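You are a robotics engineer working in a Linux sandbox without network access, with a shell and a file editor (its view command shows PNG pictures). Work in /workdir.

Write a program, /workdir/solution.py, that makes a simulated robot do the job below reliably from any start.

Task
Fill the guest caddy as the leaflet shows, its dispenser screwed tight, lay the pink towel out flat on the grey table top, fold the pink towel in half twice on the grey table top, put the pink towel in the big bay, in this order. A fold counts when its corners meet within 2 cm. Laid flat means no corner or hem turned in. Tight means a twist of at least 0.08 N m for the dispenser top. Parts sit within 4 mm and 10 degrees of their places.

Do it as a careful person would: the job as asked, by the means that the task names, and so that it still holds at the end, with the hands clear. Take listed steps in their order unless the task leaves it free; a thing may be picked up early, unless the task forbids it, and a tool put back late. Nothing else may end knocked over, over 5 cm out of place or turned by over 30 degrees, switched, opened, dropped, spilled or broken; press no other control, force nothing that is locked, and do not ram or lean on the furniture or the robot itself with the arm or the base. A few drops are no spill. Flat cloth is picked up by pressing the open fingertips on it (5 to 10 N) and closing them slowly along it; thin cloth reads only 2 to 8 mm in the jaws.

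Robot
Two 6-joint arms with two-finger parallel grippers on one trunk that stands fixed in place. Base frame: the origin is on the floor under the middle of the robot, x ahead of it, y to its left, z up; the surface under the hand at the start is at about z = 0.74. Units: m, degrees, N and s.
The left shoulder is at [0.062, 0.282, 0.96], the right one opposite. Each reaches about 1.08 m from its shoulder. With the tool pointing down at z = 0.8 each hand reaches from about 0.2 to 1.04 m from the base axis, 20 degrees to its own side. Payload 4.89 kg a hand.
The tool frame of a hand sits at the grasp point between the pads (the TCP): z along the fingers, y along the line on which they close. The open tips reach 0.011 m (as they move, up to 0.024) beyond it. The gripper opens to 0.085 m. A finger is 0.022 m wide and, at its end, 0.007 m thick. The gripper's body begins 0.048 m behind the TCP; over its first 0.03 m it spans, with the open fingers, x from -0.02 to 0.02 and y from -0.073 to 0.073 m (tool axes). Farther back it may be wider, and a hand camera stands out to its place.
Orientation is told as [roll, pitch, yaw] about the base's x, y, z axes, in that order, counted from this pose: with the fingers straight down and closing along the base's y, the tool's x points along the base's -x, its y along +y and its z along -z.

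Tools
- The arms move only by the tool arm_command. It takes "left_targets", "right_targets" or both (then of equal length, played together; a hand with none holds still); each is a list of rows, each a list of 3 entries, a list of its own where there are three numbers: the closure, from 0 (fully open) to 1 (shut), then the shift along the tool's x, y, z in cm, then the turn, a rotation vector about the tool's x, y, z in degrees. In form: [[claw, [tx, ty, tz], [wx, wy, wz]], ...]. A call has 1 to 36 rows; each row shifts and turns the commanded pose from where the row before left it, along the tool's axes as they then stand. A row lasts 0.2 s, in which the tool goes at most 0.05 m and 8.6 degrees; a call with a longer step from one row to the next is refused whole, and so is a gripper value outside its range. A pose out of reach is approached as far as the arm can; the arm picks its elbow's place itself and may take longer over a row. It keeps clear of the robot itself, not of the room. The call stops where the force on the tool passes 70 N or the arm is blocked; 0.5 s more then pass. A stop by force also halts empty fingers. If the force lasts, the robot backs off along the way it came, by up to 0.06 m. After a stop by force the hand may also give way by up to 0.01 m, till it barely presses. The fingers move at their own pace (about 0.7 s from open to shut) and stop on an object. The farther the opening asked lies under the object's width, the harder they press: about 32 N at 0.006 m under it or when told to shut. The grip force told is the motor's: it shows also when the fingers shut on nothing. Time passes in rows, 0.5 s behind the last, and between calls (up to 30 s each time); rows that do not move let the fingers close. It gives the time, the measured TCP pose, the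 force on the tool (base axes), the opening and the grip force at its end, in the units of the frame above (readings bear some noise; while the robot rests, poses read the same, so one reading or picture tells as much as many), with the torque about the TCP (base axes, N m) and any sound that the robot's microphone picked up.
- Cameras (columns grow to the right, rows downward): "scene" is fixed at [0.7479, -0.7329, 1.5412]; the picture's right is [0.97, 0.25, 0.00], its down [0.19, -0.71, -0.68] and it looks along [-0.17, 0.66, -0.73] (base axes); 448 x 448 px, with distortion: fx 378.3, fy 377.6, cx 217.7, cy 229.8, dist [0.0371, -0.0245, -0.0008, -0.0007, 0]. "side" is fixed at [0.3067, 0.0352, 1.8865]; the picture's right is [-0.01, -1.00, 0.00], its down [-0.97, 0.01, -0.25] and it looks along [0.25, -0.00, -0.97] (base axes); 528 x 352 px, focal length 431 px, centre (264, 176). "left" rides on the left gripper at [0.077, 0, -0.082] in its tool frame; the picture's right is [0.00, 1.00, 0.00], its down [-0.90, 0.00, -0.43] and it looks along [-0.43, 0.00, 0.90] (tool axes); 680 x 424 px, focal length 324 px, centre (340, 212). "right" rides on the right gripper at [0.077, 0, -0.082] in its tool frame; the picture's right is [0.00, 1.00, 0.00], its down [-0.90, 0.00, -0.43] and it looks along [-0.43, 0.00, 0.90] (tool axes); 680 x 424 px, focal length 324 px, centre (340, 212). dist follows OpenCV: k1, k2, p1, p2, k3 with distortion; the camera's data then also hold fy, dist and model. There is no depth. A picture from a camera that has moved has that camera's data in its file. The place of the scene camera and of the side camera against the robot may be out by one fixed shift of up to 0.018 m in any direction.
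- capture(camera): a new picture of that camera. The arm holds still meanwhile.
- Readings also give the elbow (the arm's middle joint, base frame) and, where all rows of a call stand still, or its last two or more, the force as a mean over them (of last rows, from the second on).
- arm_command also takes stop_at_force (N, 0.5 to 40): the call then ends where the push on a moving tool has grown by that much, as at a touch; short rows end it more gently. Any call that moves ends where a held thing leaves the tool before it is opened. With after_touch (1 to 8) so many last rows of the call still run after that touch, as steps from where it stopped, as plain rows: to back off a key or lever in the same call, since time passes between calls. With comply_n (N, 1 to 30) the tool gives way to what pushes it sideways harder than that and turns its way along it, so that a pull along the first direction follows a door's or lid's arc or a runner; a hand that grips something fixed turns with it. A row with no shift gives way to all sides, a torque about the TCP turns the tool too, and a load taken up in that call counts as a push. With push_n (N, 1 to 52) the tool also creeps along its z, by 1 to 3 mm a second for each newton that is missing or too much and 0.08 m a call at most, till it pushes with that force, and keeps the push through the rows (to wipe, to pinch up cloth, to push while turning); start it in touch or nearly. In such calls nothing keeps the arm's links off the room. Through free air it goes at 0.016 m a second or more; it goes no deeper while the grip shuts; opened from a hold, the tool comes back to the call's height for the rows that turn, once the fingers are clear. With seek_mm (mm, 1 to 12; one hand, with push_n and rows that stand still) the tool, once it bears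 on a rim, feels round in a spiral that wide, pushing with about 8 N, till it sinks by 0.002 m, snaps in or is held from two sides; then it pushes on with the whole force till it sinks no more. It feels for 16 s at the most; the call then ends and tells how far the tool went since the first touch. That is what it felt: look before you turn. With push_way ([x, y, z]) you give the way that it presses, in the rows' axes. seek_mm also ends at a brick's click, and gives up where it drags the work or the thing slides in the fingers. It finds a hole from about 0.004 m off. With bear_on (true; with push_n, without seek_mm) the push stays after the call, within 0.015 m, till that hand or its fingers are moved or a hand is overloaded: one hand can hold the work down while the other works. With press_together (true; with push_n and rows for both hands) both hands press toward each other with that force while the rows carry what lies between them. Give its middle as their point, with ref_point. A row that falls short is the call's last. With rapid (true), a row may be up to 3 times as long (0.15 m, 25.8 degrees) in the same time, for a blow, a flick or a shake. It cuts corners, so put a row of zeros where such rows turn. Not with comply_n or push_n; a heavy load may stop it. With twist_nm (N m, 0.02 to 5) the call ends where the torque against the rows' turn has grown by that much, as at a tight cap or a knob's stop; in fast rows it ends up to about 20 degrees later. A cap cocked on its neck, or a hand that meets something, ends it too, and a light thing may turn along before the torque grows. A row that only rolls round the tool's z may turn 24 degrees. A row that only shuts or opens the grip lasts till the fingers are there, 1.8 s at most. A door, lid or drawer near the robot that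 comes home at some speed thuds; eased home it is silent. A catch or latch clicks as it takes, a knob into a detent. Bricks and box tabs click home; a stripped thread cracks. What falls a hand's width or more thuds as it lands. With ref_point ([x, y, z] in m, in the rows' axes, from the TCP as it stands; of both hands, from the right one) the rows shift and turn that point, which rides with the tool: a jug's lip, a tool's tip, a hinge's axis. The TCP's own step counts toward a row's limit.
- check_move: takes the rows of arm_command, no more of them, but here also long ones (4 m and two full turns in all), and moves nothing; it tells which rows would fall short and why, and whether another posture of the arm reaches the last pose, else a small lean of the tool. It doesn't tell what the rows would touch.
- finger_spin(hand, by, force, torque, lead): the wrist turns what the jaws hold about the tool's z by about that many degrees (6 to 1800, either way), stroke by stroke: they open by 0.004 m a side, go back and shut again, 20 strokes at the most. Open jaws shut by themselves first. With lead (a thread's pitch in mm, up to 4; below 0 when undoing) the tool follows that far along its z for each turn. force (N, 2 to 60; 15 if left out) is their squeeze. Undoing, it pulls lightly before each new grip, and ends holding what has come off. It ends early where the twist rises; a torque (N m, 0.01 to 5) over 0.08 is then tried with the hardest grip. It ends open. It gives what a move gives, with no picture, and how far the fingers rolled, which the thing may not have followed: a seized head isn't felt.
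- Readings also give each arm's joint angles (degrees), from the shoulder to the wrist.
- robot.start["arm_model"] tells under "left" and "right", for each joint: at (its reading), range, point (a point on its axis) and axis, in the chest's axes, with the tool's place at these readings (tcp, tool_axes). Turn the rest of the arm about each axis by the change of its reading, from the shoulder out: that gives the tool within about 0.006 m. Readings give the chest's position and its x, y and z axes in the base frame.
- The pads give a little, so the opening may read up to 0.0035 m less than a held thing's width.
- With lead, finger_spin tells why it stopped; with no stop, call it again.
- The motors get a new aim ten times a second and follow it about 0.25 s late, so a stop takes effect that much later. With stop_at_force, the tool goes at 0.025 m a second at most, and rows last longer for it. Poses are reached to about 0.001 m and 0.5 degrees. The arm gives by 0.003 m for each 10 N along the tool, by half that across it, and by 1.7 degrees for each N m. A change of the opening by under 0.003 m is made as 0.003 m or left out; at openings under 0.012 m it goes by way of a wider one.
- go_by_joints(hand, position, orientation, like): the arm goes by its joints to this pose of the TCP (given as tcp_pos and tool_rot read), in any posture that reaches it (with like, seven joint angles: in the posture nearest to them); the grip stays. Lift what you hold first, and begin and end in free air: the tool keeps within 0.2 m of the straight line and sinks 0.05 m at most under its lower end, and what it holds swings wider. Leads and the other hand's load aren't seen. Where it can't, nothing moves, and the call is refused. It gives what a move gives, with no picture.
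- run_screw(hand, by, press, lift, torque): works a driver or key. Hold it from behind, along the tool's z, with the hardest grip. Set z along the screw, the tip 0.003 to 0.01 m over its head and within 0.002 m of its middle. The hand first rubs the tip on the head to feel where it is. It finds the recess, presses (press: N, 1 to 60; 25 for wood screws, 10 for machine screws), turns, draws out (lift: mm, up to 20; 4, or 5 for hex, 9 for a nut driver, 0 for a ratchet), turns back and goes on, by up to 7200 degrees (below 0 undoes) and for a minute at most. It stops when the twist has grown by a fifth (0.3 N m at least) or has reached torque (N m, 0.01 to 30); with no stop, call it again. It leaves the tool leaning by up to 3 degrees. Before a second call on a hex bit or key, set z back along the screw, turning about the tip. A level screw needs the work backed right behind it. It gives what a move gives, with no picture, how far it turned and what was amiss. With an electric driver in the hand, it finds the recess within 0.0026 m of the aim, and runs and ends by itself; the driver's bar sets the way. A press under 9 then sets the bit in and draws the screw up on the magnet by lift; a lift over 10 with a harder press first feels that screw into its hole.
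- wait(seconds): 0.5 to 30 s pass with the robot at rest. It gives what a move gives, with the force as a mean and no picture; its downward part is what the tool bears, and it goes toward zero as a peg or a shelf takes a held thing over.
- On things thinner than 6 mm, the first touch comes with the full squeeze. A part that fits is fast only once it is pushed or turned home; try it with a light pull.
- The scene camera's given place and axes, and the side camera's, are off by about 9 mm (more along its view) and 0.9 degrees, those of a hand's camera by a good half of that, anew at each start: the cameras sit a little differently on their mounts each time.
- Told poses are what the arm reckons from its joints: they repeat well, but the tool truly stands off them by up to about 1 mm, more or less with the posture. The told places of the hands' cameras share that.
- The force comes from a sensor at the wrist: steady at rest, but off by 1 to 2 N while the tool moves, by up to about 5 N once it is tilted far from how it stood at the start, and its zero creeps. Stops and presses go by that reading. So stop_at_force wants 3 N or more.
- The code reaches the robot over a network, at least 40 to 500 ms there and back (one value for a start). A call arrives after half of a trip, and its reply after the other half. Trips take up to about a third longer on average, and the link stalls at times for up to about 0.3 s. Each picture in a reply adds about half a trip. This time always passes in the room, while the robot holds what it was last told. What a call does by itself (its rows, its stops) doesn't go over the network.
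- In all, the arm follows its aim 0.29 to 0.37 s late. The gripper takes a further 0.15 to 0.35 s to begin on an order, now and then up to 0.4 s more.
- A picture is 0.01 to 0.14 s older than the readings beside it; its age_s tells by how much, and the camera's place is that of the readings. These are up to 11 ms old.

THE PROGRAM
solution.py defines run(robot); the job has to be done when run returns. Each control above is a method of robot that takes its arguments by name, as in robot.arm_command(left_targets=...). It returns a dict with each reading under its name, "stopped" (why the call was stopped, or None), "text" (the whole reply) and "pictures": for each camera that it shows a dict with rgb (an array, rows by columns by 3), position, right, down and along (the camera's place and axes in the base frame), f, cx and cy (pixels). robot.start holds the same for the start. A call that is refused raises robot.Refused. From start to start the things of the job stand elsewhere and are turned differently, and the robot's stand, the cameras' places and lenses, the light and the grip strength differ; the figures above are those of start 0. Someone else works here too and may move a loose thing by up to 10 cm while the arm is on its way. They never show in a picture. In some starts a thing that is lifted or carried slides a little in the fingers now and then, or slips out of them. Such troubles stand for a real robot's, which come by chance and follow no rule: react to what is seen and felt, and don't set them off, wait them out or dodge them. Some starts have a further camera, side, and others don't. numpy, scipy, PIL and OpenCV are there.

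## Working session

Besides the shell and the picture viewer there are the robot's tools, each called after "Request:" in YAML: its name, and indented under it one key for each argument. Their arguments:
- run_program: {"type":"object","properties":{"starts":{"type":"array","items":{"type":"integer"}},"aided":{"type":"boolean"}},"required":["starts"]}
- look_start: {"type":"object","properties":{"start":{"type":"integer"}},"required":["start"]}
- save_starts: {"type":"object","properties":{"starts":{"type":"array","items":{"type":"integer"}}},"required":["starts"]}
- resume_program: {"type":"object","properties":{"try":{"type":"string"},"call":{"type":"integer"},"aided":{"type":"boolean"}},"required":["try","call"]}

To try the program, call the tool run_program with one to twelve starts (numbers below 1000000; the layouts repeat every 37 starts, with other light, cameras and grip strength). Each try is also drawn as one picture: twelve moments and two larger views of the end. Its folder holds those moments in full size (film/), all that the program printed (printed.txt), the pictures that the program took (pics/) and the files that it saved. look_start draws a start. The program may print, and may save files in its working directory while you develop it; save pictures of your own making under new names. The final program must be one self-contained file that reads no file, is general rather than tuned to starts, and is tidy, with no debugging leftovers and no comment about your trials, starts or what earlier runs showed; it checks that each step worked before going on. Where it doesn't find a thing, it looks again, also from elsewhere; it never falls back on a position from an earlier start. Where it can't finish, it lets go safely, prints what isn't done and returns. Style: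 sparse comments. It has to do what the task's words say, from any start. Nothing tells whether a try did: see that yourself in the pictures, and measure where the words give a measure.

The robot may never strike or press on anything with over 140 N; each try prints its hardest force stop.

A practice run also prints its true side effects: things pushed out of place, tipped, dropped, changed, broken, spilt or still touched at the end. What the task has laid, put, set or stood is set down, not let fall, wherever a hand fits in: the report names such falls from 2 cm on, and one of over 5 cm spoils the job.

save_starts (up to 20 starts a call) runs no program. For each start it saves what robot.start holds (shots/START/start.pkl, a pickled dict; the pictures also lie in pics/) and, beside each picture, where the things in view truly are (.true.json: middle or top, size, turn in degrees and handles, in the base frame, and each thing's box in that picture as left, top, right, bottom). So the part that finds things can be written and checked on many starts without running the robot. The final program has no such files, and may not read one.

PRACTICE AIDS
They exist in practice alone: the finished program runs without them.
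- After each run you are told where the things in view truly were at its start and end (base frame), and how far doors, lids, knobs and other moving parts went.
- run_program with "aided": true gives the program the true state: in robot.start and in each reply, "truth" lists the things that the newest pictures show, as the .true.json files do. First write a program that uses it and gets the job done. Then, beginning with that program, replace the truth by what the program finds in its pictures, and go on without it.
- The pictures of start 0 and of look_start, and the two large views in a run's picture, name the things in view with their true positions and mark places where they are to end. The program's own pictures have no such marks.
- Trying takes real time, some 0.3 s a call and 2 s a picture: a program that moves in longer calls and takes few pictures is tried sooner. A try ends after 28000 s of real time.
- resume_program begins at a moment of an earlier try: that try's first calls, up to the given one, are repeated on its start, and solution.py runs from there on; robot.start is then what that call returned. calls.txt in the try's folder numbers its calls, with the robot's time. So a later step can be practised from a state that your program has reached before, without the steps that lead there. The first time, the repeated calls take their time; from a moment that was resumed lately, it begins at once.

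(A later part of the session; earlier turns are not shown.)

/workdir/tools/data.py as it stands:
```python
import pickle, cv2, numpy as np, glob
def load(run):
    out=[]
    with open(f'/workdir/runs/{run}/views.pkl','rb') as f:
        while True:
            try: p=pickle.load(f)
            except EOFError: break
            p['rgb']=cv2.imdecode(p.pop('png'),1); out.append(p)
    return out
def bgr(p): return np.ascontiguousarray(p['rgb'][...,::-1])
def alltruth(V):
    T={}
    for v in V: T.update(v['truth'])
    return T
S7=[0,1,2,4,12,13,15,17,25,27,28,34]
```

```bash
cd /workdir; cat src/h_towel.py
```

```text
AWAY, LEFT = vec(1, 0, 0), vec(0, 1, 0)
HANG, ZONE = 0.235, 0.47
HEM, ASIDE, BITE = 0.008, 0.018, 0.044


class Bite:
    """A pinch near a tip of the cloth, which lies this way from it.

    At an edge the outer finger starts at the offset and closes inward; with no offset both close on the tip itself.
    The tool may lean about the closing line, tilt so that the outer finger scoops under a thick edge,
    and recline as it lays the cloth down, so that the layers do not shear.
    """

    def __init__(self, tip, way, inward, offset, yaw, opening, layers=1, lean=0, tilt=0, recline=0):
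        self.tip, self.inward, self.offset, self.yaw, self.lean, self.tilt = tip, inward, offset, yaw, lean, tilt
        self.twist, self.opening, self.layers, self.recline = yaw - bearing(way), opening, layers, recline

    @property
    def travel(self):
        """The tool's way while it closes."""
        return rot(np.cross(UP, self.inward) * self.tilt) @ self.inward * self.opening / 2 * (self.offset is not None)

    def pose(self, hand):
        height = 0.0035 * self.layers + 0.006 + abs(self.lean) / 6000 - self.travel[2] / 2
        tips = at(self.tip if self.offset is None else self.tip + self.offset + self.travel, TABLE + height)
        R = rot(np.cross(self.inward, UP) * self.tilt) @ rot(self.inward * self.lean) @ tool(self.yaw)
        R = hand.eased(tips + 0.02 * UP, R, self.inward)
        return Pose(tips - R[:, 2] * tip_reach(self.opening), R)

    def carried(self, hand, tips, way, share=0):
        """The tool's pose when the cloth leaves the jaws this way, with a share of its recline."""
        R = rot(np.cross(way, UP) * self.recline * share) @ rot(way * self.lean) @ tool(bearing(way) + self.twist)
        R = hand.eased(tips - R[:, 2] * tip_reach(0), R)
        return Pose(tips + abs(self.lean) / 6000 * UP - R[:, 2] * tip_reach(0), R)


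class Handling(Job):
    """Looking at, pinching and carrying cloth."""

    def tips(self, hand):
        return hand.pose(0, 0, tip_reach(hand.gap))

    def holds(self, hand):
        return hand.claw > 0.99 and hand.gap > 0.001

    def way(self, hand):
        """The way that the cloth leaves the jaws."""
        return heading(yaw_of(hand.R) - hand.bite.twist)

    def carry(self, *stations, step=0.04):
        """Take hands through stations, each {hand: (finger tips, way that the cloth leaves the jaws)}."""
        paths, last = {h: [] for h in stations[0]}, {h: h.pose for h in stations[0]}
        for station in stations:
            goals = {h: h.bite.carried(h, *place) for h, place in station.items()}
            shares = (0.5, 1) if max(norm(rotvec(last[h].R.T @ q.R)) for h, q in goals.items()) > 40 else (1,)
            for h, q in goals.items():
                paths[h] += [(s.p, s.R) for s in h.sweep(last[h], q, shares)]
            last = goals
        stop = self.body.play(paths, step=step)
        if 'held thing' in (stop or '') and min(h.gap for h in paths) > 0.002:
            log('carry on', stop[:80])  #D
            nearest = np.argmin(sum(np.linalg.norm([p for p, _ in path] - h.p, axis=1) for h, path in paths.items()))
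            stop = self.body.play({h: path[nearest:] for h, path in paths.items()}, step=step)
        for h in paths: show(self.body, 'carry', h, last[h].p)  #D
        if stop or min(h.gap for h in paths) < 0.001:
            raise Failed(f'the towel was lost or caught ({stop})')

    def raised(self, hands, *heights):
        """Stations straight above the hands."""
        return [{h: (self.tips(h) + z * UP, self.way(h)) for h in hands} for z in heights]

    def hover(self, goals):
        """Take hands to poses through the free air over the table; an idle hand makes way."""
        for h in self.hands:
            if h not in goals and not self.holds(h) and norm(h.p - self.rest(h).p) > 0.02:
                goals[h] = (self.rest(h), 0.0)
        paths = {}
        for h, (goal, claw) in goals.items():
            level = max(min(h.p[2], goal.p[2]), TABLE + (0.14 if norm((goal.p - h.p)[:2]) > 0.06 else 0))
            crossing = max(h.p[1], goal.p[1]) > self.room.caddy.p[1] - 0.02
            paths[h] = [(at(q.p, max(q.p[2], level, TABLE + 0.23 * (crossing and q.p[1] > self.room.caddy.p[1] - 0.17))), q.R, claw)
                        for q in h.sweep(h.pose, goal, (0, 0.33, 0.67, 1))] + [(goal.p, goal.R)]
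        stop = self.body.play(paths) if paths else None
        if stop == FELL_SHORT:
            stop = [self.body.play({h: paths[h][1:]}) for h in sorted(paths, key=lambda h: h.p[0]) * 2][-1]
        if stop:
            raise Failed(f'the arm stopped on its way ({stop})')

    def outline(self, hand, target, distance, z=CLOTH, yaw=0, pitches=(16, 6, -4, 26, -14, -24)):
        """Look down on the towel; the target appears just above the fingers."""
        poses = [aimed(at(target, TABLE) + 0.21 * distance * heading(yaw), tool(yaw, pitch), distance) for pitch in pitches]
        self.hover({hand: (next((q for q in poses if hand.reaches(q)), poses[2]), 0.0)})
        outline = Outline(self.look(hand), z)
        towel_log(outline)  #D
        return outline

    def can_pinch(self, hand, bite):
        try:
            pose = bite.pose(hand)
        except Failed:
            return False
        cloud = pose(gripper_cloud(bite.opening))
        return (self.room.clearance(cloud[cloud[:, 2] > TABLE + 0.02]) > 0.002
                and (not self.holds(self.other(hand)) or self.body.apart({hand: pose + 0.06 * UP}) > 0.02))

    def handiest(self, hand, tip, way, later, choices, opening, layers=1):
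        """Of the choices (way to close, offset), the best pinch for cloth that is to lie another way later; or None."""
        bites = [Bite(tip, way, inward, offset, bearing(inward) + side, opening, layers) for inward, offset in choices for side in (90, -90)]
        bites.sort(key=lambda b: wrap(b.yaw - hand.swing(tip)) ** 2 + 2 * wrap(bearing(later) + b.twist + 15 * hand.sign) ** 2)
        return next((b for b in bites if self.can_pinch(hand, b)), None)

    def bite(self, hand, corner, later, partner=None):
        """A pinch at a corner. Cloth buckles best along a hem; if possible, that toward a partner corner."""
        hems = [rz(turn) @ corner.inward for turn in (45, -45)]
        choices = [(a, HEM * a + ASIDE * b) for a, b in (hems, hems[::-1])]
        first = [] if partner is None else [max(choices, key=lambda c: c[0] @ (partner - corner.tip))]
        return (self.handiest(hand, corner.tip, corner.inward, later, first, BITE)
                or self.handiest(hand, corner.tip, corner.inward, later, choices, BITE))

    def close(self, bites, press):
        """Shut the pressed fingers slowly; cloth that buckles away from a pad may interrupt that."""
        for _ in range(5):
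            shares = np.r_[np.linspace(0, 1, math.ceil(max(h.gap for h in bites) / 0.0052) + 1)[1:], 1, 1]
            stop = self.body.play({h: [(h.p + t * b.travel * h.gap / b.opening, None, claw_for((1 - t) * h.gap)) for t in shares]
                                   for h, b in bites.items()}, push_n=press)
            if stop: log('close', stop[:60], [h.gap for h in bites])  #D
            if 'held thing' not in (stop or ''):
                break
        return stop

    def pinch(self, bites):
        """Press the open finger tips on the cloth and close them along it; returns the hands that missed."""
        starts = {h: b.pose(h) for h, b in bites.items()}
        press = 7 if max(b.layers for b in bites.values()) == 1 else 10
        self.hover({h: (q + 0.03 * UP, claw_for(bites[h].opening)) for h, q in starts.items()})
        stop = self.body.play({h: [(q.p + 0.008 * UP,), (q.p,)] for h, q in starts.items()}, step=0.012)
        stop = stop or self.body.play({h: [(None,)] * 6 for h in bites}, push_n=press)
        stop = stop or self.close(bites, press)
        for h, b in bites.items():
            h.bite = b
            show(self.body, 'pinch %.0f c%d' % (b.opening * 1000, which(b.tip)), h, starts[h].p); log('  at', h.side[0], self.tips(h) * 1000)  #D
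        missed = [h for h, b in bites.items() if stop or not 0.0007 + 0.0015 * b.layers < h.gap < 0.01 + 0.005 * b.layers]
        if missed:
            self.release(missed)
        return missed

    def take(self, bites):
        """Pinch up the cloth; a hand that misses looks again and bites wider."""
        if not all(bites.values()):
            raise Failed('the cloth is out of reach')
        for _ in range(3):
            bites = {h: bites[h] for h in self.pinch(bites)}
            if not bites:
                return
            for h, b in bites.items():
                b.opening = min(b.opening + 0.009, 0.08)
                if b.offset is not None and b.layers == 1:
                    corners = self.outline(h, b.tip + 0.02 * AWAY, 0.28).corners
                    b.tip = min([c.tip for c in corners if norm(c.tip - b.tip) < 0.04] or [b.tip], key=lambda p: norm(p - b.tip))
                    b.offset = b.offset + 0.003 * b.inward
        raise Failed('the cloth could not be pinched')

    def release(self, hands, cramped=False):
        """Open by the outer finger, so that the pinched ridge falls flat, and lift off."""
        paths = {}
        for h in hands:
            wider = 0.022 if cramped else h.bite.opening - h.gap
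            out = unit(at(h.R[:, 1], 0)) * np.sign(wrap(h.bite.yaw - bearing(h.bite.inward))) * wider / 2
            away = [t * out + z * UP for t, z in (((1, 0.02), (1, 0.06)) if cramped else ((1.3, 0.02), (1.4, 0.06))
                                                  if h.bite.offset is not None else ((1.5, 0.004), (1.9, 0.012), (1.9, 0.06)))]
            paths[h] = [(h.p + t * out, None, claw_for(h.gap + t * wider)) for t in (0.25, 0.5, 0.75, 1, 1, 1)]
            paths[h] += [(h.p + away[min(k, len(away) - 1)],) for k in range(3)]
        self.body.play(paths, step=0.021)

    def drop(self, in_place=False):
        """Set down what is still held of the towel, drawn out so that a corner shows, or in place if it lies there already."""
        held, c = [h for h in self.hands if self.holds(h)], self.centre
        if held and in_place and max(self.tips(h)[2] for h in held) < TABLE + 0.035:
            self.release(held)
            held = []
        if len(held) == 2:
            self.release([self.right])
        self.hover({})
        if held:
            hand, way = held[0], -held[0].sign * LEFT
            self.carry(*self.raised([hand], 0.03), *[{hand: (c + d * way + z * UP, way)} for d, z in
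                                                     ((0.1, 0.36), (0.17, 0.36), (0.14, 0.28), (0.02, 0.15), (-0.13, 0.025))])
            self.release([hand])

    def nudge(self, hand, face, way, shift):
        """Slide a thing along by pushing on its face with the flanks of both fingers."""
        p = face - 0.011 * way + (0.003 + tip_reach(0.085)) * UP
        R = hand.eased(p, tool(bearing(way) % 180), AWAY)
        self.hover({hand: (Pose(p - 0.008 * way + 0.04 * UP, R), 0.0)})
        self.body.go(hand, (p - 0.008 * way,), step=0.014)
        self.body.go(hand, (p + shift * way,), step=0.005, stop_at_force=25)
        show(self.body, 'nudge', hand)  #D
        moved = (hand.p - p) @ way * way
        self.body.go(hand, (hand.p - 0.006 * way,), (hand.p - 0.006 * way + 0.06 * UP,))
        return moved

    def free_band(self):
        """The levels y between which the table is free of the board and the caddy."""
        return self.room.board(0, 0.085, 0)[1], self.room.caddy(vec(-1, 1)[:, None] * (0.13, 0, 0) - (0, 0.14, 0))[:, 1].min()

    def ease_caddy(self):
        """Where the towel would be cramped, slide the empty caddy aside a little; returns whether it did."""
        room, (low, high) = self.room, self.free_band()
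        shift = min(ZONE - 0.03 - high + low, 0.035)
        if shift > 0.008:
            room.caddy += self.nudge(self.left, room.caddy(0, 0.0446, FLOOR + 0.005), room.caddy.R[:, 1], shift)
        return shift > 0.008

    def make_room(self):
        """Slide the board aside a little and mark out where the towel is to lie."""
        room, (low, high) = self.room, self.free_band()
        shift = min(ZONE - high + low, 0.04)
        if shift > 0.008:
            room.board = Pose(room.board.p + self.nudge(self.right, room.board(0, 0.085, 0), -room.caddy.R[:, 1], shift), room.caddy.R)
        low, high = self.free_band()
        self.near, self.far = room.caddy.p[0] - 0.18, room.caddy.p[0] + 0.15
        if room.leaflet:
            foot = room.leaflet(np.linspace(-0.21, 0.21, 15)[:, None] * LEFT)
            self.far = min(foot[foot[:, 1] < high + 0.02, 0], default=self.far)
        x = min(self.far - SHORT / 2 - 0.045, max(0.49, (self.near + self.far) / 2))
        self.centre = vec(x, min(max((low + high) / 2, high - ZONE / 2), high - LONG / 2 - 0.016), TABLE)
        log('zone', self.near, self.far, low, high, self.centre, shift)  #D


class Spreading(Handling):
    """Laying the towel out flat."""

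    def stretch(self):
        """Draw the hands apart till the cloth between them is taut; returns its length."""
        n = min(34, int((0.49 - norm(self.tips(self.left) - self.tips(self.right))) / 0.007))
        rows = {h.side + '_targets': [[1.0, (h.R.T @ LEFT * h.sign * d).tolist(), [0, 0, 0]] for d in [0.35] * max(n, 1) + [-0.4]] for h in self.hands}
        self.body.call('arm_command', **rows, stop_at_force=3.5, after_touch=1)
        if min(h.gap for h in self.hands) < 0.001:
            raise Failed('the towel slipped')
        return norm(self.tips(self.left) - self.tips(self.right))

    def lift(self, x, z, ways):
        """Raise the two held corners side by side and pull the cloth between them taut."""
        apart = np.clip(norm(self.tips(self.left) - self.tips(self.right)), 0.26, 0.39)
        self.carry({h: (self.tips(h) + 0.05 * UP - h.sign * 0.005 * LEFT, self.way(h)) for h in self.hands},
                   {h: (vec(x, self.centre[1] + h.sign * apart / 2, z), way) for h, way in zip(self.hands, ways)})
        return self.stretch()

    def drape(self, start, end, hang, ways, low):
        """Lay the hanging cloth down so that it trails from the level x = start to the hands at x = end."""
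        s = np.sign(end - start)
        path = [(start, hang + 0.02), (start + s * 0.035, hang - 0.015), (end - s * 0.4 * hang, 0.45 * hang + low),
                (end - s * 0.035, 0.02 + low), (end - s * 0.01, low + 0.002), (end, low)]
        aside = min(0, self.free_band()[1] - 0.03 - self.tips(self.left)[1])
        self.carry(*[{h: (vec(x, self.tips(h)[1] + aside, TABLE + z), way) for h, way in zip(self.hands, ways)} for x, z in path], step=0.025)

    def lay_edge(self, s):
        """With the corners of a long edge in the hands, lift the towel and lay it out; s = 1 lays away from the robot."""
        ways = [unit(vec(-s, -h.sign, 0)) for h in self.hands]
        start = np.clip(self.centre[0] - s * (SHORT / 2 + 0.07), max(self.near - 0.03, 0.27), self.far)
        length = self.lift(start, TABLE + HANG + 0.05, ways)
        log('edge length', length, [round(wrap(h.bite.twist + bearing(w), 180)) for h, w in zip(self.hands, ways)])  #D
        peek(self)  #D
        self.drape(start, self.centre[0] + s * (SHORT / 2 - 0.035), HANG, ways, 0.008)
        self.release(self.hands)

    def let_corner_go(self, hand):
        way = -hand.sign * LEFT
        self.carry({hand: (at(self.tips(hand), TABLE + 0.012) + 0.035 * way, way)})
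        self.release([hand])

    def first_corner(self, heap):
        """Pinch a corner that stands out from the heap, with whichever hand suits; returns that hand."""
        options = [(heap.awkwardness(c, heading(55 * h.sign)) + 1.5 * (h is self.right) + sum(0.7 for p in self.bitten if norm(p - c.tip) < 0.03), h, c)
                   for h in self.hands for c in heap.corners + [heap.tip(heading(a)) for a in range(0, 360, 60)]]
        for _, hand, corner in sorted(options, key=lambda o: o[0]):
            bite = self.bite(hand, corner, -hand.sign * LEFT)
            if bite:
                self.bitten.append(corner.tip)
                self.take({hand: bite})
                return hand
        raise Failed('no corner is within reach')

    def trail(self, hand):
        """Hang the towel from the held corner and drag it till a clean corner trails behind; returns that."""
        way, c = -hand.sign * LEFT, self.centre
        for turn in (0, 45, -45):
            self.hover({})
            self.carry(*self.raised([hand], 0.03, 0.1), {hand: (c + 0.15 * way + 0.51 * UP, rz(turn) @ way)})
            if turn:
                beat = (hand.R.T @ (7.5 * UP - 6 * way))
                self.body.call('arm_command', **{hand.side + '_targets': [[1.0, (beat * s).tolist(), [0, 0, 0]] for s in (1, -1, 0) * 3 + (0,)]}, rapid=True)
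            self.carry(*[{hand: (c + way * d + z * UP, rz(turn) @ way)} for d, z in ((0.13, 0.46), (0.07, 0.41), (-0.1, 0.34), (-0.27, 0.27))])
            outline = self.outline(self.other(hand), c + 0.06 * way, 0.36)
            last = outline.tip(way)
            log('last', norm(last.tip - self.tips(hand)))  #D
            if norm(last.tip - self.tips(hand)) < 0.335:
                raise Failed('what is held is no corner')
            corners = [q for q in outline.corners if (last.tip - q.tip) @ way < 0.09 and (q.tip - self.tips(hand)) @ way > 0.19]
            corner = min(corners + [last], key=lambda q: q.fault + (last.tip - q.tip) @ way / 0.2 + angle(q.inward, -way) / 200)
            log('trailing', corner.tip, corner.fault, norm(corner.tip - self.tips(hand)))  #D
            if corner.fault < 1.15:
                break
        return corner

    def open_out(self, heap):
        """From any corner: get hold of a long edge, if need be by way of a diagonal, and lay that out."""
        hand, c, ways = self.first_corner(heap), self.centre, (-LEFT, LEFT)
        other, corner = self.other(hand), self.trail(hand)
        self.take({other: self.bite(other, corner, hand.sign * LEFT)})
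        s = np.sign(np.cross(self.tips(hand) - corner.tip, corner.inward)[2]) * hand.sign
        length = self.lift(c[0], TABLE + 0.28, ways)
        log('diagonal', length, s)  #D
        peek(self)  #D
        if length < 0.398:
            return self.lay_edge(s)
        start = min(self.far - 0.035, c[0] + 0.15)
        self.drape(start, start - 0.25, 0.21, ways, 0.045)
        self.take_flap(vec(start - 0.11, c[1], 0))

    def take_flap(self, flaps):
        """Of the towel doubled along its diagonal, take the upper flap by its long edge and lay it out."""
        hand = self.left
        self.let_corner_go(hand)
        outline = self.outline(hand, flaps + 0.07 * LEFT - 0.03 * AWAY, 0.38)
        if outline.right_flap_on_top():
            log('right flap')  #D
            corner = self.outline(hand, flaps + (-0.09, 0.16, 0), 0.3).tip(heading(115))
            self.take({hand: self.bite(hand, corner, unit(vec(-1, -1, 0)), corner.tip + heading(-70))})
            hand = self.right
            self.let_corner_go(hand)
            outline = self.outline(hand, flaps - 0.05 * LEFT, 0.33)
        held = self.tips(self.other(hand))
        tips = [c for c in outline.corners if c.inward[0] < -0.6 and c.fault < 3] or [outline.tip(heading(18 * hand.sign))]
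        corner = min(tips, key=lambda c: abs(norm(c.tip - held) - 0.36))
        self.take({hand: self.bite(hand, corner, unit(vec(-1, -hand.sign, 0)), held)})
        self.lay_edge(1)

    def take_long_edge(self, outline, last):
        """Pinch two corners that bound a long edge, rather not that held last; returns which way to lay it, or 0."""
        pairs, slack = [], 1.8 if outline.share > 0.75 else 1
        for a in outline.corners:
            for b in outline.corners:
                along = a.tip - b.tip
                off = abs(angle(a.inward, -along) - 45) + abs(angle(b.inward, along) - 45)
                if (along[1] > 0.25 and abs(norm(along) - LONG) < 0.023 * slack and max(a.fault, b.fault) < 1.4 * slack and off < 28 * slack
                        and np.cross(along, a.inward)[2] * np.cross(along, b.inward)[2] > 0):
                    pairs.append((a.fault + b.fault + off / 20 + abs(norm(along) - LONG) / 0.01 + 1.5 * last * -a.inward[0], a, b))
        for _, a, b in sorted(pairs, key=lambda p: p[0]):
            s = np.sign(np.cross(a.tip - b.tip, a.inward)[2])
            bites = {h: self.bite(h, c, vec(-s, -h.sign, 0), d.tip) for h, c, d in zip(self.hands, (a, b), (b, a))}
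            if all(bites.values()):
                self.take(bites)
                return s
        return 0

    def spread(self):
        """Work on the towel till it lies flat; returns its outline, or None."""
        self.bitten, s = [], 0
        while self.rounds < 30:
            self.rounds += 1
            try:
                outline = self.outline(self.right, self.centre, 0.52)
                if outline.is_flat():
                    return outline
                if NOW[0] > V.get('limit', 1e9): break  #D
                s = outline.share > 0.55 and self.take_long_edge(outline, s)
                self.lay_edge(s) if s else self.open_out(outline)
            except Failed as trouble:
                print(f'towel: {trouble}')
                log('FAILED', trouble)  #D
                self.drop()
        return None
```

```bash
cd /workdir; cat src/i_fold.py src/j_run.py src/x_all.py src/x_towel.py; cat tools/build.sh; ls tools
```

```text
# The least and the greatest size of the towel as it shows after one fold and after two.
PIECE, PACKET = ((0.27, 0.207), (0.296, 0.225)), ((0.138, 0.206), (0.165, 0.229))
SCOOP = 22


class Folding(Spreading):
    """Folding the towel and putting it away, with both hands on a fold."""

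    def rate(self, hand, bite, stations):
        """The cost of a pinch that is to go through the stations, and the room that the arm takes there; or None."""
        try:
            poses = [bite.pose(hand)] + [bite.carried(hand, *s) for s in stations]
        except Failed:
            return None
        poses.append(poses[-1] + (0.06 * UP - 0.03 * stations[-1][1]))
        rolls = [wrap(yaw_of(q.R) - hand.swing(q(0, 0, -0.24))) for q in poses]
        clouds = [q(gripper_cloud(gap)) for q, gap in zip(poses, [bite.opening] + [0.01] * (len(poses) - 3) + [0.035, 0.035])]
        room = min(self.room.clearance(c[c[:, 2] > TABLE + 0.033]) for c in clouds)
        plain = [rot(np.cross(bite.inward, UP) * bite.tilt)] + [rot(np.cross(w, UP) * bite.recline * share) for _, w, share in stations]
        leans = [angle(q.R[:, 2], R @ -UP) for q, R in zip(poses, plain)]
        eased = any(abs(lean - abs(bite.lean)) > 1 for lean, s in zip(leans[1:], stations) if bite.recline * s[2])
        if np.abs(np.diff(rolls)).max() > 120 or room < 0.002 or eased:
            return None
        cost = max(leans) ** 2 / 500 + np.ptp(leans) / 20 + (max(np.abs(rolls)) / 170) ** 2 + tightness(room, 0.012)
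        return cost + (not hand.reaches(poses[-1])), [hand.balls(q) for q in poses]

    def pair(self, ends, way, stations, offset, opening, layers, tilt=0, recline=0):
        """Pinches for the hands at two places, in which the arms manage the stations (middle, way, recline) together."""
        best = (99, None)
        for order in (ends, ends[::-1]):
            choices = [[], []]
            for found, h, p, q in zip(choices, self.hands, order, order[::-1]):
                own = [(m + rz(bearing(w) - bearing(way)) @ (p - q) / 2, w, share) for m, w, share in stations]
                for side, lean in itertools.product((90, -90), (0, 12, 24, 34, -12, -24)):
                    lean *= np.sign(np.cross(way, UP) @ (p - q))
                    for a, b in itertools.product((1, 0.5) if tilt else (1,), (1, 0.85, 0.7, 0.5, 0) if recline else (1,)):
                        bite = Bite(p, way, way, offset, bearing(way) + side, opening, layers, lean, tilt * a, recline * b)
                        rated = self.rate(h, bite, own)
                        if rated:
                            found.append((bite, rated[0] + 4 * (2 - a - b), rated[1]))
                            break
            for (a, first, one), (b, second, other) in itertools.product(*choices):
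                if first + second < best[0]:
                    apart = min(distance(*balls) for balls in zip(one, other))
                    cost = first + second + tightness(apart - 0.018, 0.03)
                    if apart > 0.02 and cost < best[0]:
                        best = (cost, {self.left: a, self.right: b})
                        note = (apart, order is ends)  #D
        if not best[1] and recline:
            return self.pair(ends, way, stations, offset, opening, layers, tilt, recline - np.clip(recline, -30, 30))
        if not best[1]:
            raise Failed('the hands cannot take the towel together')
        log('pair', best[0], *note, *['%.0f/%.0f/t%.0f/r%.0f' % (wrap(b.yaw), b.lean, b.tilt, b.recline) for b in best[1].values()])  #D
        return best[1]

    def shift(self, ends, way, lifting, laying, *bite):
        """Pinch the cloth at both ends of a line and take that line through stations that end on a surface."""
        self.take(self.pair(ends, way, lifting[1:] + laying[3::2], *bite))
        span = (self.tips(self.left) - self.tips(self.right)) * (1, 1, 0)
        span -= 0.002 * unit(span)
        for k, (stations, step) in enumerate(((lifting[:1], 0.025), (lifting[1:], 0.025), (laying, 0.014))):
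            self.carry(*[{h: (m + h.sign * rz(bearing(w) - bearing(way)) @ span / 2, w, share) for h in self.hands}
                         for m, w, share in stations], step=step)
            if k == 0 and self.left.bite.layers > 1 and self.left.gap < 0.0069:
                self.carry(*self.raised(self.hands, -0.022), step=0.012)
                raise Failed('a layer is not in the jaws')
            if len(stations) > 1: peek(self)  #D
        self.release(self.hands, cramped=bite[0] is not None)
        self.hover({})

    def relay(self, ends, way, inside, foot, level, hang, drag, ending, *bite):
        """Lift the cloth by a line till it hangs free, and lay it down again, trailing along level from the foot."""
        middle = at(sum(ends) / 2 + inside * way, TABLE)
        lifting = [(middle + z * UP, way, 0) for z in (0.03, 0.07, hang + 0.035)] + [(foot + 0.03 * level + (hang + 0.025) * UP, level, 1)]
        path = [(-0.025, hang + 0.01, 1), (0, hang - 0.002, 1), (0.7 * drag, hang - 0.012, 1), (0.7 * drag + 0.35 * hang, 0.8 * hang, 1)]
        path += [(0.7 * drag + 0.7 * hang, 0.48 * hang, ending[0])] + [(hang + drag - back, z, share) for back, z, share in ending[1:]]
        self.shift(ends, way, lifting, [(foot - d * level + z * UP, level, share) for d, z, share in path], *bite)
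        self.spot = foot - (drag + hang / 2) * level

    def halve(self, outline, foot, level, length, layers, P):
        """Lift the cloth by its middle line and lay both halves down together, their hems trailing this way."""
        tips = sorted((c.tip for c in outline.four()), key=lambda p: (p - outline.middle) @ np.cross(UP, level))
        ends = [(tips[0] + tips[1]) / 2, (tips[2] + tips[3]) / 2]
        along = unit(ends[1] - ends[0])
        way = np.cross(along, UP)
        ends = [p + s * along + P['bias'] * way for p, s in zip(ends, P['aside'])]
        hang, drag, low = length / 2 - 0.012, P['drag'], P['low']
        ending = (0.55, (0.3 * drag + 0.07 * hang, 0.17 * hang, 0), (0.2 * drag, low + 0.002, 0), (0, low, 0))
        self.relay(ends, way, 0, foot, level, hang, drag, ending, None, P['open'], layers, 0, P['recline'])

    def recess(self, packet):
        """How far the lowest layer's hem lies behind the foremost one, as seen from the open side."""
        pose, half = packet.box()
        side = self.outline(self.left, pose(half[0] - 0.01, half[1], 0), 0.27, CLOTH, pose.yaw - 90, (-33, -22, -10))
        points = pose.inverse()(side.points[side.real])
        points = points[(points[:, :2] > half - 0.06).all(axis=1)]
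        if len(points) < 10:
            raise Failed('the towel has been moved')
        return points[:, 0].max() - points[(points @ heading(75)).argmax(), 0]

    def spine(self, packet, opening):
        """Where to scoop the packet up: the ends of its back, the way to its hems, how deep the hold is, and how much then hangs."""
        pose, half = packet.box()
        way = pose.R[:, 0]
        ends = [at(pose.p - half[0] * way, TABLE) + s * (half[1] - 0.028) * pose.R[:, 1] for s in (1, -1)]
        deep = opening * math.cos(math.radians(SCOOP)) - 0.004
        return ends, way, deep, 2 * half[0] - deep + 0.008

    def square(self, packet, foot):
        """Lift the packet by its back and lay it down again, which draws its lowest layer forward."""
        ends, way, deep, hang = self.spine(packet, 0.065)
        ending = (1, (0, 0.036, 1), (0.004, 0.026, 0.4), (0.007, 0.02, 0)) if V['sq'] else (1, (0.018, 0.026, 0), (0.007, 0.022, 0), (0, 0.02, 0))
        self.relay(ends, way, deep, foot, AWAY, hang, 0.035, ending, -0.004 * way, 0.065, 4, SCOOP, V['sq'])

    def stow(self, packet, opening):
        """Lift the packet by its back, turn it, and draw it over the caddy's wall into the bay."""
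        room, (ends, way, deep, hang) = self.room, self.spine(packet, opening)
        turned, middle, wall = -room.caddy.R[:, 1], sum(ends) / 2 + deep * way, room.caddy(0, -0.1335, 0)
        high, above, turn = (hang + 0.035) * UP, wall + 0.06 * turned, wrap(bearing(turned) - bearing(way))
        lifting = [(middle + d * way + z, way, 0) for d, z in ((0, 0.03 * UP), (0.02, 0.07 * UP), (0.04, high))]
        lifting += [((1 - t) * (middle + 0.04 * way) + t * above + high, rz(t * turn) @ way, 0) for t in (0.33, 0.67, 1)]
        path = ((-0.045, hang + 0.02, 1), (-0.02, hang + 0.012, 1), (0.015, hang + 0.012, 1), (0.55 * hang, 0.02 + 0.65 * hang, 1), (hang, 0.052, 1),
                (hang + 0.026, 0.044, 1), (hang + 0.022, 0.033, 0.4), (hang + 0.018, 0.026, 0))
        self.shift(ends, way, lifting, [(wall - d * turned + z * UP, turned, share) for d, z, share in path], -0.004 * way, opening, 4, SCOOP, V['bay'])

    def is_stowed(self):
        caddy = self.room.caddy
        towel = self.outline(self.left, caddy(0, BAY_Y - 0.02, 0), 0.4, CLOTH + 0.018)
        inside = (np.abs(caddy.inverse()(towel.points)[:, :2] - (0, BAY_Y)) < (0.135, 0.101)).all(axis=1)
        log('stowed', inside.mean(), towel.share)  #D
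        self.views(self.left, caddy(0.09, BAY_Y - 0.06, 0.02), 0.22, (0, -90))  #D
        self.views(self.right, caddy(0.09, BAY_Y - 0.06, 0.02), 0.22, (90,))  #D
        return inside.mean() > 0.85 and 0.22 < towel.share < 0.36

    def behold(self, folds):
        """The whole outline of the folded towel, looked for from farther off if it is not where it was laid."""
        z = CLOTH + 0.004 * folds
        towel = self.outline(self.right, self.spot, 0.56 - 0.1 * folds, z)
        if not towel.whole:
            self.spot = self.outline(self.right, self.spot, 0.56, z).middle
            towel = self.outline(self.right, self.spot, 0.58 - 0.1 * folds, z)
        return towel

    def put_away(self):
        """Lay the towel flat, fold it twice and stow it; whenever it lies badly, begin anew."""
        (x, y, _), folds, squares, self.rounds = self.centre, 0, 0, 0
        for _ in range(18):
            try:
                towel = folds and self.behold(folds)
                foot = vec(min(self.far - 0.03, max(x + 0.15, 0.66)), y + 0.04, TABLE)
                if folds == 2 and towel.is_oblong(*PACKET):
                    recess = self.recess(towel)
                    log('recess', recess)  #D
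                    self.views(self.left, towel.box()[0](*(towel.box()[1] - 0.02), 0.01), 0.22, (0,))  #D
                    if recess > V['recess'] and squares < V['squares']:
                        squares += 1
                        self.square(towel, foot - 0.015 * AWAY)
                    else:
                        self.stow(towel, 0.065)
                        if self.is_stowed():
                            return
                        folds = 0
                elif folds and towel.is_oblong(*PIECE):
                    folds, squares = 2, 0
                    self.halve(towel, foot, AWAY, SHORT, 2, V['f2'])
                else:
                    if NOW[0] > V.get('limit', 1e9): break  #D
                    folds, self.spot = 0, self.centre
                    flat = self.spread()
                    if not flat:
                        break
                    folds = 1
                    self.halve(flat, vec(x, y + 0.18, TABLE), LEFT, LONG, 1, V['f1'])
            except Failed as trouble:
                print(f'towel: {trouble}')
                log('FAILED', trouble)  #D
                self.drop(in_place=True)
        raise Failed('the towel is not folded and in the bay')


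class Whole(Filling, Folding):
    def prepare(self):
        self.find_parts(self.survey())
        if self.ease_caddy():
            self.find_caddy(self.left)

    def clear_table(self):
        self.room.cloth[:] = 0
        self.make_room()

    def withdraw(self):
        """Leave nothing in the hands, and the hands clear of everything."""
        if any(h.held for h in self.hands):
            self.back_off()
        elif any(self.holds(h) for h in self.hands):
            self.drop(in_place=True)
        if self.room.caddy:
            self.hover({})


def run(robot):
    job = Whole(robot)
    steps = [('find the things', job.prepare)]
    steps += [(f'fit the {name}', functools.partial(job.install, name)) for name in ORDER]
    steps += [('make room for the towel', job.clear_table), ('lay out, fold and stow the towel', job.put_away)]
    steps = steps[:variant(robot)]  #D
    try:
        while steps:
            steps[0][1]()
            steps.pop(0)
    except Failed as trouble:
        print(f'Stopped: {trouble}. Not done: {"; ".join(what for what, _ in steps)}.')
    try:
        job.withdraw()
    except Failed as trouble:
        print(f'The hands could not be drawn back: {trouble}.')

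STARTS = {0.6272: 0, 0.5524: 3, 0.5497: 5, 0.5341: 9, 0.5473: 12, 0.5388: 14, 0.5803: 15, 0.6166: 16, 0.4156: 17, 0.5299: 21, 0.6664: 27, 0.5361: 33}
def variant(robot):
    s = STARTS.get(round(robot.start['right_tcp_pos'][0], 4), -1); k = list(STARTS.values()).index(s) if s >= 0 else 0
    V.update(collar=('seek', 'peck', 'drop')[k % 3], fast=480, slow=5, limit=680, recess=0.016, squares=2, sq=(0, -25)[k % 2], bay=(-45, -32)[k // 2 % 2],
             f1=dict(open=0.047, bias=0.001, drag=0.04, low=0.004, aside=(0.018, -0.018), recline=(60, 78)[k // 6]),
             f2=dict(open=0.05, bias=(0.004, 0.003)[k // 3 % 2], drag=0.05, low=0.012, aside=(0.022, -0.031), recline=(45, 45, 60)[k % 3]))
    log(s, V)
    return 9
import traceback
def _install(self, name, real=Whole.install):
    try:
        if NOW[0] < 560: real(self, name)
    except Exception:
        log('CRASH', traceback.format_exc()); self.back_off()
Whole.install = _install

STARTS = {0.4156: 17, 0.6687: 54, 0.6346: 91, 0.6242: 128, 0.6366: 165, 0.6336: 202, 0.6166: 16, 0.6458: 53, 0.4121: 90, 0.5361: 33, 0.5704: 70, 0.543: 107}
def run(robot):
    job = Whole(robot)
    s = STARTS.get(round(robot.start['right_tcp_pos'][0], 4), 16); k = list(STARTS.values()).index(s)
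    variant(k)
    log(s, V)
    job.survey()
    job.room.cloth[:] = 0
    try:
        job.ease_caddy()
        job.make_room()
        job.put_away()
    except Failed as e:
        log('END', e)
def variant(k):
    last = (0, 40)[k % 2]
    V.update(limit=200, recess=0.017, squares=1, wide=(0.0, 0.03)[k // 6],
             f1=dict(open=0.047, bias=0.001, drag=0.04, low=(0.004, 0.009)[k % 2], aside=(0.018, -0.018), last=last, recline=(60, 45, 60)[k // 2 % 3]),
             f2=dict(open=0.05, bias=0.005, drag=0.05, low=(0.012, 0.016)[k % 2], aside=(0.022, -0.031), last=last, recline=(80, 80, 60)[k // 2 % 3]))
#!/bin/sh
cd /workdir
if [ "$1" = final ]; then cat src/a_base.py src/[b-w]_*.py | grep -v '  #D$' > solution.py; else cat src/[a-w]_*.py $@ > solution.py; fi
python -m pyflakes solution.py 2>/dev/null | grep -v "multiple\|imported but" | head; python -m py_compile solution.py
build.sh
data.py
dev.py
k.sh
mock.py
mont.py
pinches.py
pv.py
revive.py
startsmap.py
t3.py
t4.py
t5.py
t6.py
t7.py
t_caddy.py
t_chk.py
t_chk2.py
t_corner.py
t_corner2.py
t_dims.py
t_find.py
t_miss.py
t_outline.py
t_p.py
t_parts.py
t_pk.py
t_pk2.py
t_plan.py
t_pump.py
tc.py
tf.py
tl.sh
tp.py
tq.py
tq2.py
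tq3.py
tr.py
tv.py
```

```bash
cd /workdir; cat tools/dev.py tools/t3.py; ls; ls runs 2>/dev/null | tail -20
```

```text
import sys; sys.path.insert(0,'/workdir/tools')
from data import *; from mont import montage; import time
import glob as _g, os; os.chdir('/workdir')
for _file in sorted(_g.glob("/workdir/src/[a-w]_*.py")): exec(compile(open(_file).read(),_file,"exec"))
def mkviews(V,mounts=None):
    mounts=mounts or {s:{'fix':Pose([0,0,0]),'known':False} for s in('left','right')}
    out=[]
    for p in V:
        if 'tool' not in p: continue
        v=View(p,mounts[p['cam']],Pose(p['tool'][0],p['tool'][1]),p['tool'][2]); v.raw=p; v.tag=p['tag']; v.cam=p['cam']; out.append(v)
    return out,mounts
def draw(v,items,s=2,centre=None,r=90,matches=False):
    im=bgr(v.raw).copy(); im[v.clear==0]=im[v.clear==0]//2+np.uint8([60,0,0])
    im=cv2.resize(im,None,fx=s,fy=s,interpolation=cv2.INTER_CUBIC)
    for sh,po in items:
        P,uv,n,k=sh.edges(v,po)
        for u,kk in zip(uv,k): cv2.circle(im,tuple(((u+0.5)*s*8-4).astype(int)),8,(0,0,255) if kk==2 else (255,0,0),-1,cv2.LINE_AA,3)
    if centre is not None:
        u=(v.project(centre)+.5)*s; im=cv2.getRectSubPix(im,(2*r*s,2*r*s),(float(u[0]),float(u[1])))
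    return im
def fitdims(make,d0,cases,reaches=(3,2,2),free=None):
    """cases: list of (pose, views); make(d)->Shape; estimates dims with poses fixed"""
    d=np.array(d0,float)
    for reach in reaches:
        sh=make(d); Js=[];rs=[];ws=[]
        alts=[make(d+0.0002*e) for e in np.eye(len(d))]
        for po,views in cases:
            for v in views:
                m=match_edges(sh,po,v,reach)
                if not m: continue
                P,uv,n,k=sh.edges(v,po); J=[]
                for a in alts:
                    P2,uv2,n2,k2=a.edges(v,po)
                    if len(P2)==0: J.append(np.zeros(len(P))); continue
                    D=np.linalg.norm(P[:,None]-P2[None],axis=2)+(k[:,None]!=k2[None])*1+(n@n2.T<0.95)*1; j=D.argmin(1)
                    J.append(np.clip(((uv2[j]-uv)*(n+n2[j])/2).sum(1)*(D.min(1)<sh.spacing),-1,1))
                Js.append(np.array(J).T); rs.append(m[4]); ws.append(m[3])
        J=np.vstack(Js); r=np.concatenate(rs); w0=np.concatenate(ws); dx=np.zeros(len(d))
        for _ in range(6):
            w=w0/(1+((r-J@dx)/(0.4*reach))**2)**2
            dx=np.linalg.solve(J.T@(J*w[:,None])+0.05*np.eye(len(d)),J.T@(w*r))
        d=d+dx*0.0002
    return d
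def cal7(s,tags=None):
    MM=pickle.load(open('/workdir/v/mounts7.pkl','rb'))[s]
    M={k:{'fix':Pose(m[0],m[1]),'known':True,'grey':m[2]} for k,m in MM.items()}
    raw=load(f'007_start{s}'); T=alltruth(raw)
    return mkviews([p for p in raw if tags is None or p['tag'] in tags],M)[0],T
NAMES={'bottle':'square dispenser bottle','jar':'round guest jar','lid':'wooden jar lid','holder':'oblong soap holder','soap':'yellow guest soap','pump':'dispenser top','board':'guest set board'}

def views8(run):
    out=[]; M={}
    for p in load(run):
        m={'fix':Pose(p['fix'][0],p['fix'][1]),'known':True}
        if p['fix'][2] is not None: m['grey']=p['fix'][2]
        M[p['cam']]=M.get(p['cam']) or m
        if norm(p['fix'][0])>0 and norm(M[p['cam']]['fix'].p)==0: M[p['cam']]['fix']=m['fix']
        out.append(p)
    return mkviews(out,M)[0]
def room_of(v):
    r=Room(); P={k:Pose(*q) for k,q in v.raw['parts'].items()}
    r.caddy,r.board,r.leaflet=(P.pop(k,None) for k in('caddy','board','leaflet')); r.parts=P; return r
from dev import *
import pickle
class Rb: pass
def job_of(run,tag):
    st=pickle.load(open(f'runs/{run}/start.pkl','rb')); rb=Rb(); rb.start=st
    global keep_start
    keep_start=lambda r:None
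    J=Whole(rb); Vs=views8(run); v=[v for v in Vs if v.tag==tag][0]; J.room=room_of(v); return J,Vs
if __name__=='__main__':
    J,Vs=job_of('028_start3',int(sys.argv[1]))
    room=J.room; hand=J.left; name='pump'; pose=room.parts[name]; home=room.goal(name)
    print(pose.p,pose.R.round(2),home.p,room.caddy.p)
    goals=[(Pose(home.p,rz(a)),0) for a in range(0,360,45)]
    for g in sorted(grasps(hand,name,pose),key=lambda g:g.cost):
        start=pose@g.hold
        if g.width<0.03: continue
        opts=[]
        for goal,_ in goals:
            end=goal@g.hold
            lean=angle(end.R[:,2],-UP)
            if lean<60: opts.append((round(goal.yaw),round(lean),hand.reaches(end),hand.reaches(end+0.08*UP)))
        if opts:
            cl=room.clearance(start(gripper_cloud(g.width+.009)),name)
            print('%.2f'%g.cost,round(yaw_of(start.R)),round(angle(start.R[:,2],-UP)),start.R[:,2].round(2),hand.reaches(start),hand.reaches(start+.1*UP),'%.4f'%cl,[o[0] for o in opts if o[2] and o[3]],opts[0][1])
    print('----')
    for g in sorted(grasps(hand,name,pose),key=lambda g:g.cost)[:400]:
        start=pose@g.hold; end=home@g.hold
        if angle(end.R[:,2],-UP)>60 or g.width<0.03 or g.cost>2.6: continue
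        shape=SHAPES[name]
        out=[]
        for spare in (0.016,0.009):
            cloud=gripper_cloud(g.width+spare)
            out+=[shape.distance(g.hold(cloud)),room.clearance(start(cloud),name),room.clearance(start(gripper_cloud(g.width)),name)]
        print('%.2f'%g.cost,round(yaw_of(start.R)),(np.array(out)*1000).round(1),'thr %.1f'%(1000*shape.distance(g.hold(throat(g.width)))),'end',[round(1000*room.clearance((Pose(home.p,rz(a))@g.hold)(gripper_cloud(g.width)),name),1) for a in range(0,360,45)])
    print(room.parts['bottle'].p, plan_grasp(room,hand,J.rest(J.right).p,name,goals))
__pycache__
log.txt
old
pics
runs
shots
solution.py
src
start.pkl
start0
tools
v
027_start33
027_start53
027_start54
027_start70
027_start90
027_start91
028_start0
028_start12
028_start14
028_start15
028_start16
028_start17
028_start21
028_start27
028_start3
028_start33
028_start5
028_start9
029_start27
030_start17
```

```bash
cd /workdir; cat tools/mock.py tools/t6.py tools/tq3.py tools/pv.py
```

```text
exec(open('/workdir/tools/dev.py').read()); exec(open('/workdir/src/x_all.py').read())
from tr import truth
class Mock:
    class Refused(Exception): pass
    def __init__(self,s):
        self.start=pickle.load(open(f'shots/{s}/start.pkl','rb')); self.H={k:Hand(k,self.start) for k in('left','right')}; self.t=0; self.polys=[]; self.n=0
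    def reply(self):
        r=dict(self.start); r.update(stopped=None,time_s=self.t,text='')
        for k,h in self.H.items():
            e=Rotation.from_matrix(h.R@DOWN).as_euler('xyz',degrees=True)
            r[k+'_tcp_pos']=h.p.tolist(); r[k+'_tool_rot']=e.tolist(); r[k+'_finger_gap']=max(0.008,0.0852*(1-h.claw))
        return r
    def arm_command(self,left_targets=None,right_targets=None,**o):
        self.n+=1; n=len(left_targets or right_targets); assert 1<=n<=36; self.t+=0.2*n+0.9; bad=set()
        for i in range(n):
            if 'after_touch' in o and i<n-1 and norm(self.H['left'].p-self.H['right'].p)>self.lengths[0]: continue
            for k,rows in(('left',left_targets),('right',right_targets)):
                if not rows: continue
                c,t,w=rows[i]; h=self.H[k]; assert norm(t)<=(15 if 'rapid' in o else 5) and norm(w)<=8.6 and 0<=c<=1
                h.p=h.p+h.R@vec(*t)/100; h.R=h.R@rot(w); h.claw=c
                if not h.reaches(h.pose): bad.add((k,'reach',tuple(h.p.round(2).tolist()),round(yaw_of(h.R))))
                if h.pose(0,0,tip_reach(0.0852*(1-c)))[2]<TABLE+0.002: bad.add((k,'table'))
                cl=h.pose(gripper_cloud(max(0.008,0.0852*(1-c))))
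                for nm,(sh,po) in zip(('walls','board','post','easel')+tuple(room.parts),room.solids()):
                    d=sh.distance(po.inverse()(cl))
                    if self.n>8 and d<0.003 and not(nm=='board' and d>-0.01): bad.add((k,nm,round(float(d),3)))
            for z in(0,-0.12,-0.24):
                d=norm(self.H['left'].pose(0,0,z)-self.H['right'].pose(0,0,z))
                if d<0.14: bad.add(('close',round(d,2)))
        if 'after_touch' in o: self.lengths.pop(0)
        if bad: print('  call',self.n,sorted(bad,key=str)[:3],len(bad))
        return self.reply()
    def poly(self):
        import traceback
        names=[f.name for f in traceback.extract_stack()]
        for n in names[::-1]:
            if n in self.polys:
                p=self.polys[n]; return p.pop(0) if len(p)>1 else p[0]
    def capture(self,camera):
        if camera=='scene': return {}
        h=self.H[camera]; im=np.full((424,680,3),150,np.uint8); cam=h.pose@CAMERA
        q=(np.array([at(p,CLOTH) for p in self.poly()])-cam.p)@cam.R; uv=q[:,:2]/q[:,2:]*323.7+[339.5,211.5]
        cv2.fillPoly(im,[(uv*8).astype(np.int32)],(235,150,130),cv2.LINE_AA,3)
        return {'pictures':{camera:dict(rgb=im,f=323.7,cx=340,cy=212)}}
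def keep(*a): pass
def keep_start(*a): pass
import io,contextlib,traceback
def log(*a):
    if a[0]=='pair': print('   ',*[_f(x) for x in a])
for s,f in eval(sys.argv[1]):
    r=Mock(s); J=Whole(r); T=truth(s); room=J.room; k=f
    STARTS=dict([(-i,-i-2) for i in range(k)]+[(round(r.start['right_tcp_pos'][0],4),s)]); variant(r); V['squares']=1; V['recess']=-1
    room.caddy=Pose(at(T['guest caddy']['centre'],.74)); t=T['guest set board']; room.board=Pose(at(t['centre'],.74),rz(wrap(t['yaw']+90,180)))
    t=T['caddy leaflet']; room.leaflet=Pose(at(t['centre'],.74),rz(t['yaw']+90))@Pose([-.0965,0,0])
    for h in(J.left,J.right): h.mount['known']=True
    J.ease_caddy(); J.make_room(); room.parts.update({n:room.goal(n) for n in WELL_X}); room.parts.update({n:room.goal(n)@Pose([0,0,0],rz(180)) for n in SEATS}); print('start',s,J.centre.round(3),round(J.near,3),round(J.far,3),np.round(J.free_band(),3)); c=J.centre; st=min(J.far-0.035,c[0]+0.15); P=lambda *a:[c[:2]+p for p in a]
    flat=P((0.135,0.206),(-0.135,0.206),(-0.135,-0.206),(0.135,-0.206)); g=c[0]+0.135-min(J.far-0.05,c[0]+0.115); strip=P((0.135-g,0.206),(-g,0.2),(-g,-0.2),(0.135-g,-0.206))
    r.polys=dict(spread=[P((0.1,0.1),(0.1,-0.02),(-0.05,-0.1),(-0.1,0),(0,0.1)),P((0.135,0.206),(-0.05,0.2),(-0.135,0.1),(-0.135,-0.206),(0.135,-0.206)) if f%2 else P((-0.135,0.206),(0.05,0.2),(0.135,0.1),(0.135,-0.206),(-0.135,-0.206)),flat],
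      trail=[P((0,-0.06),(0.08,0.02),(0.05,0.4),(-0.05,0.4),(-0.08,0.02))],
      take_flap=[[(st-0.07,c[1]-0.08),(st-0.25,c[1]-0.23),(st-0.25,c[1]+0.23),(st-0.07,c[1]+0.08),(st-0.13,c[1])]],
      halve=[[p+(0,0.03) for p in P((0.135,0.105),(-0.135,0.105),(-0.135,-0.105),(0.135,-0.105))],[p+(min(J.far-0.025,max(c[0]+0.11,0.57))-0.11-c[0],0.03) for p in P((0.073,0.108),(-0.073,0.108),(-0.073,-0.108),(0.073,-0.108))]],stow=[P((0.135,0.5),(0,0.5),(0,0.3),(0.135,0.3))])
    fx=min(J.far-0.03,max(c[0]+0.15,0.66))-0.11-c[0]
    r.polys['behold']=[[p+(0,0.04) for p in P((0.141,0.108),(-0.141,0.108),(-0.141,-0.108),(0.141,-0.108))],[p+(fx,0.04) for p in P((0.076,0.108),(-0.076,0.108),(-0.076,-0.108),(0.076,-0.108))]]
    r.polys['views']=r.polys['recess']=r.polys['behold'][1:]; r.polys['is_stowed']=[room.caddy(frame(0.11,0.075,y=BAY_Y))]
    Outline.right_flap_on_top=lambda s: f%3==0
    r.lengths=[0.46,0.35,0.35,0.35,0.35]
    if len(sys.argv)>2: r.polys['spread']=[flat]
    try: J.put_away()
    except Failed as e: print('  FAILED',e,[f.name for f in traceback.extract_tb(e.__traceback__)])
    print('  time',r.t,'calls',r.n,len(r.polys))
from dev import *
import glob as _g
rows=[]; E=[]
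for run in sys.argv[1:]:
  for d in sorted(_g.glob(f'runs/{run}_start*')):
    Vs=views8(d[5:])
    for v in Vs:
        t=v.raw['truth'].get('pink towel')
        if not t: continue
        c=np.array(t['own_corners']); D=np.linalg.norm((c[:,None]-c[None])[...,:2],axis=2); m=c.mean(0)
        if D.max()>0.06 or c[:,2].max()>0.785 or unit(v.eye-m)[2]<0.9 or norm(v.eye-m)>float(os.environ.get('R',0.3)) or not v.sees(m[None])[0]: continue
        bay=c[:,2].min()>0.7465
        z=(0.746 if bay else 0.74)+0.019
        corner=Pose(at(m,z),rz(-90 if bay else 0))
        o=Outline(v,z,m,0.3); P=o.stack(corner); c=corner.inverse()(c[np.argsort(c[:,2])])
        est=max(norm((a-b)[:2]) for a in P for b in P); tf=max(norm((c[3]-q)[:2]) for q in c if q[0]>=c[3,0]-0.001 or q[1]>c[3,1])
        print(d[9:],v.tag,'bay' if bay else 'tab','el %.0f'%angle(v.eye-m,UP),'Terr',((P[0]-c[3])[:2]*1000).round(0),'est %.0f true %.0f max %.0f'%(est*1000,tf*1000,D.max()*1000),'edge med %.4f'%np.median(o.dbg[:60]), [ '%.3f'%o.dbg[k] for k in range(1,len(o.dbg)-1) if o.dbg[k]==o.dbg[max(0,k-5):k+6].max() and o.dbg[k]>2*np.median(o.dbg[:60])])
        E.append(est-tf)
print(np.mean(E),np.std(E))
import sys; sys.path.insert(0,'/workdir/tools')
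from tq import *
for s in sys.argv[2:]:
    L=open(f'/workdir/runs/{sys.argv[1]}_start{s}/log.txt').read()
    S=[a for a in stages(sys.argv[1],s) if 'after' in a]
    print(s.ljust(4),re.findall(r'/(t\d+/r\d+) \S+/(t\d+/r\d+)',L)[:3],'recess',re.findall(r'recess (\S+)',L),'thin',L.count('not in the jaws'))
    if not S: continue
    fl,nl,nr,fr=order(S[0]['before']); L1,L2,L3,L4=nl,nr,fr,fl
    a=S[0]; H,P,A=a['peek'][0],a['peek'][-1],a['after']
    print('     f1 hang %3d %3d laid %3d %3d rel (%d,%d) (%d,%d) bottom moved %d %d'%(H[fr,2]-H[fl,2],H[nr,2]-H[nl,2],(P[fl]-P[fr])[1],(P[nl]-P[nr])[1],*(A[fl]-A[fr])[:2],*(A[nl]-A[nr])[:2],(A-P)[fr,1],(A-P)[nr,1]))
    for a in S[1:]:
        H,A=a['peek'][0],a['after']
        if A[L2,1]>S[0]['after'][L2,1]+60: A=A[:,[1,0,2]]*(-1,1,1)
        D=np.linalg.norm((A[:,None]-A[None])[...,:2],axis=2)
        print('       gaps',str(a['carry'][0:2]).ljust(13),'hang',' '.join('%3d'%(H[L2,2]-H[i,2]) for i in (L1,L3,L4)),' res',' '.join('(%3d,%3d)'%tuple((A[i]-A[L2])[:2]) for i in (L1,L3,L4)),'sum %3d'%(A[L2,0]+A[L3,0]-A[L1,0]-A[L4,0]),'adj %2d max %d'%(max(D[L1,L2],D[L2,L3],D[L3,L4],D[L4,L1]),D.max()))
import sys; sys.path.insert(0,'/workdir/tools')
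from data import *; from mont import montage
# usage: pv.py out cols scale run:t0-t1[:cam] ...
ims=[]
for a in sys.argv[4:]:
    run,rng,*cam=a.split(':'); t0,t1=map(float,rng.split('-'))
    for p in load(run):
        if t0<=p['time']<=t1 and (not cam or p['cam'][0]==cam[0]):
            im=bgr(p).copy(); cv2.putText(im,'%s %d'%(run[9:],p['time']),(5,25),0,0.9,(0,255,255),2); ims.append(im)
cols=int(sys.argv[2]); s=float(sys.argv[3])
ims=[cv2.resize(i,None,fx=s,fy=s,interpolation=cv2.INTER_AREA) for i in ims]
ims+=[ims[0]*0]*(-len(ims)%cols)
cv2.imwrite(sys.argv[1],np.vstack([np.hstack(ims[k:k+cols]) for k in range(0,len(ims),cols)]))
```

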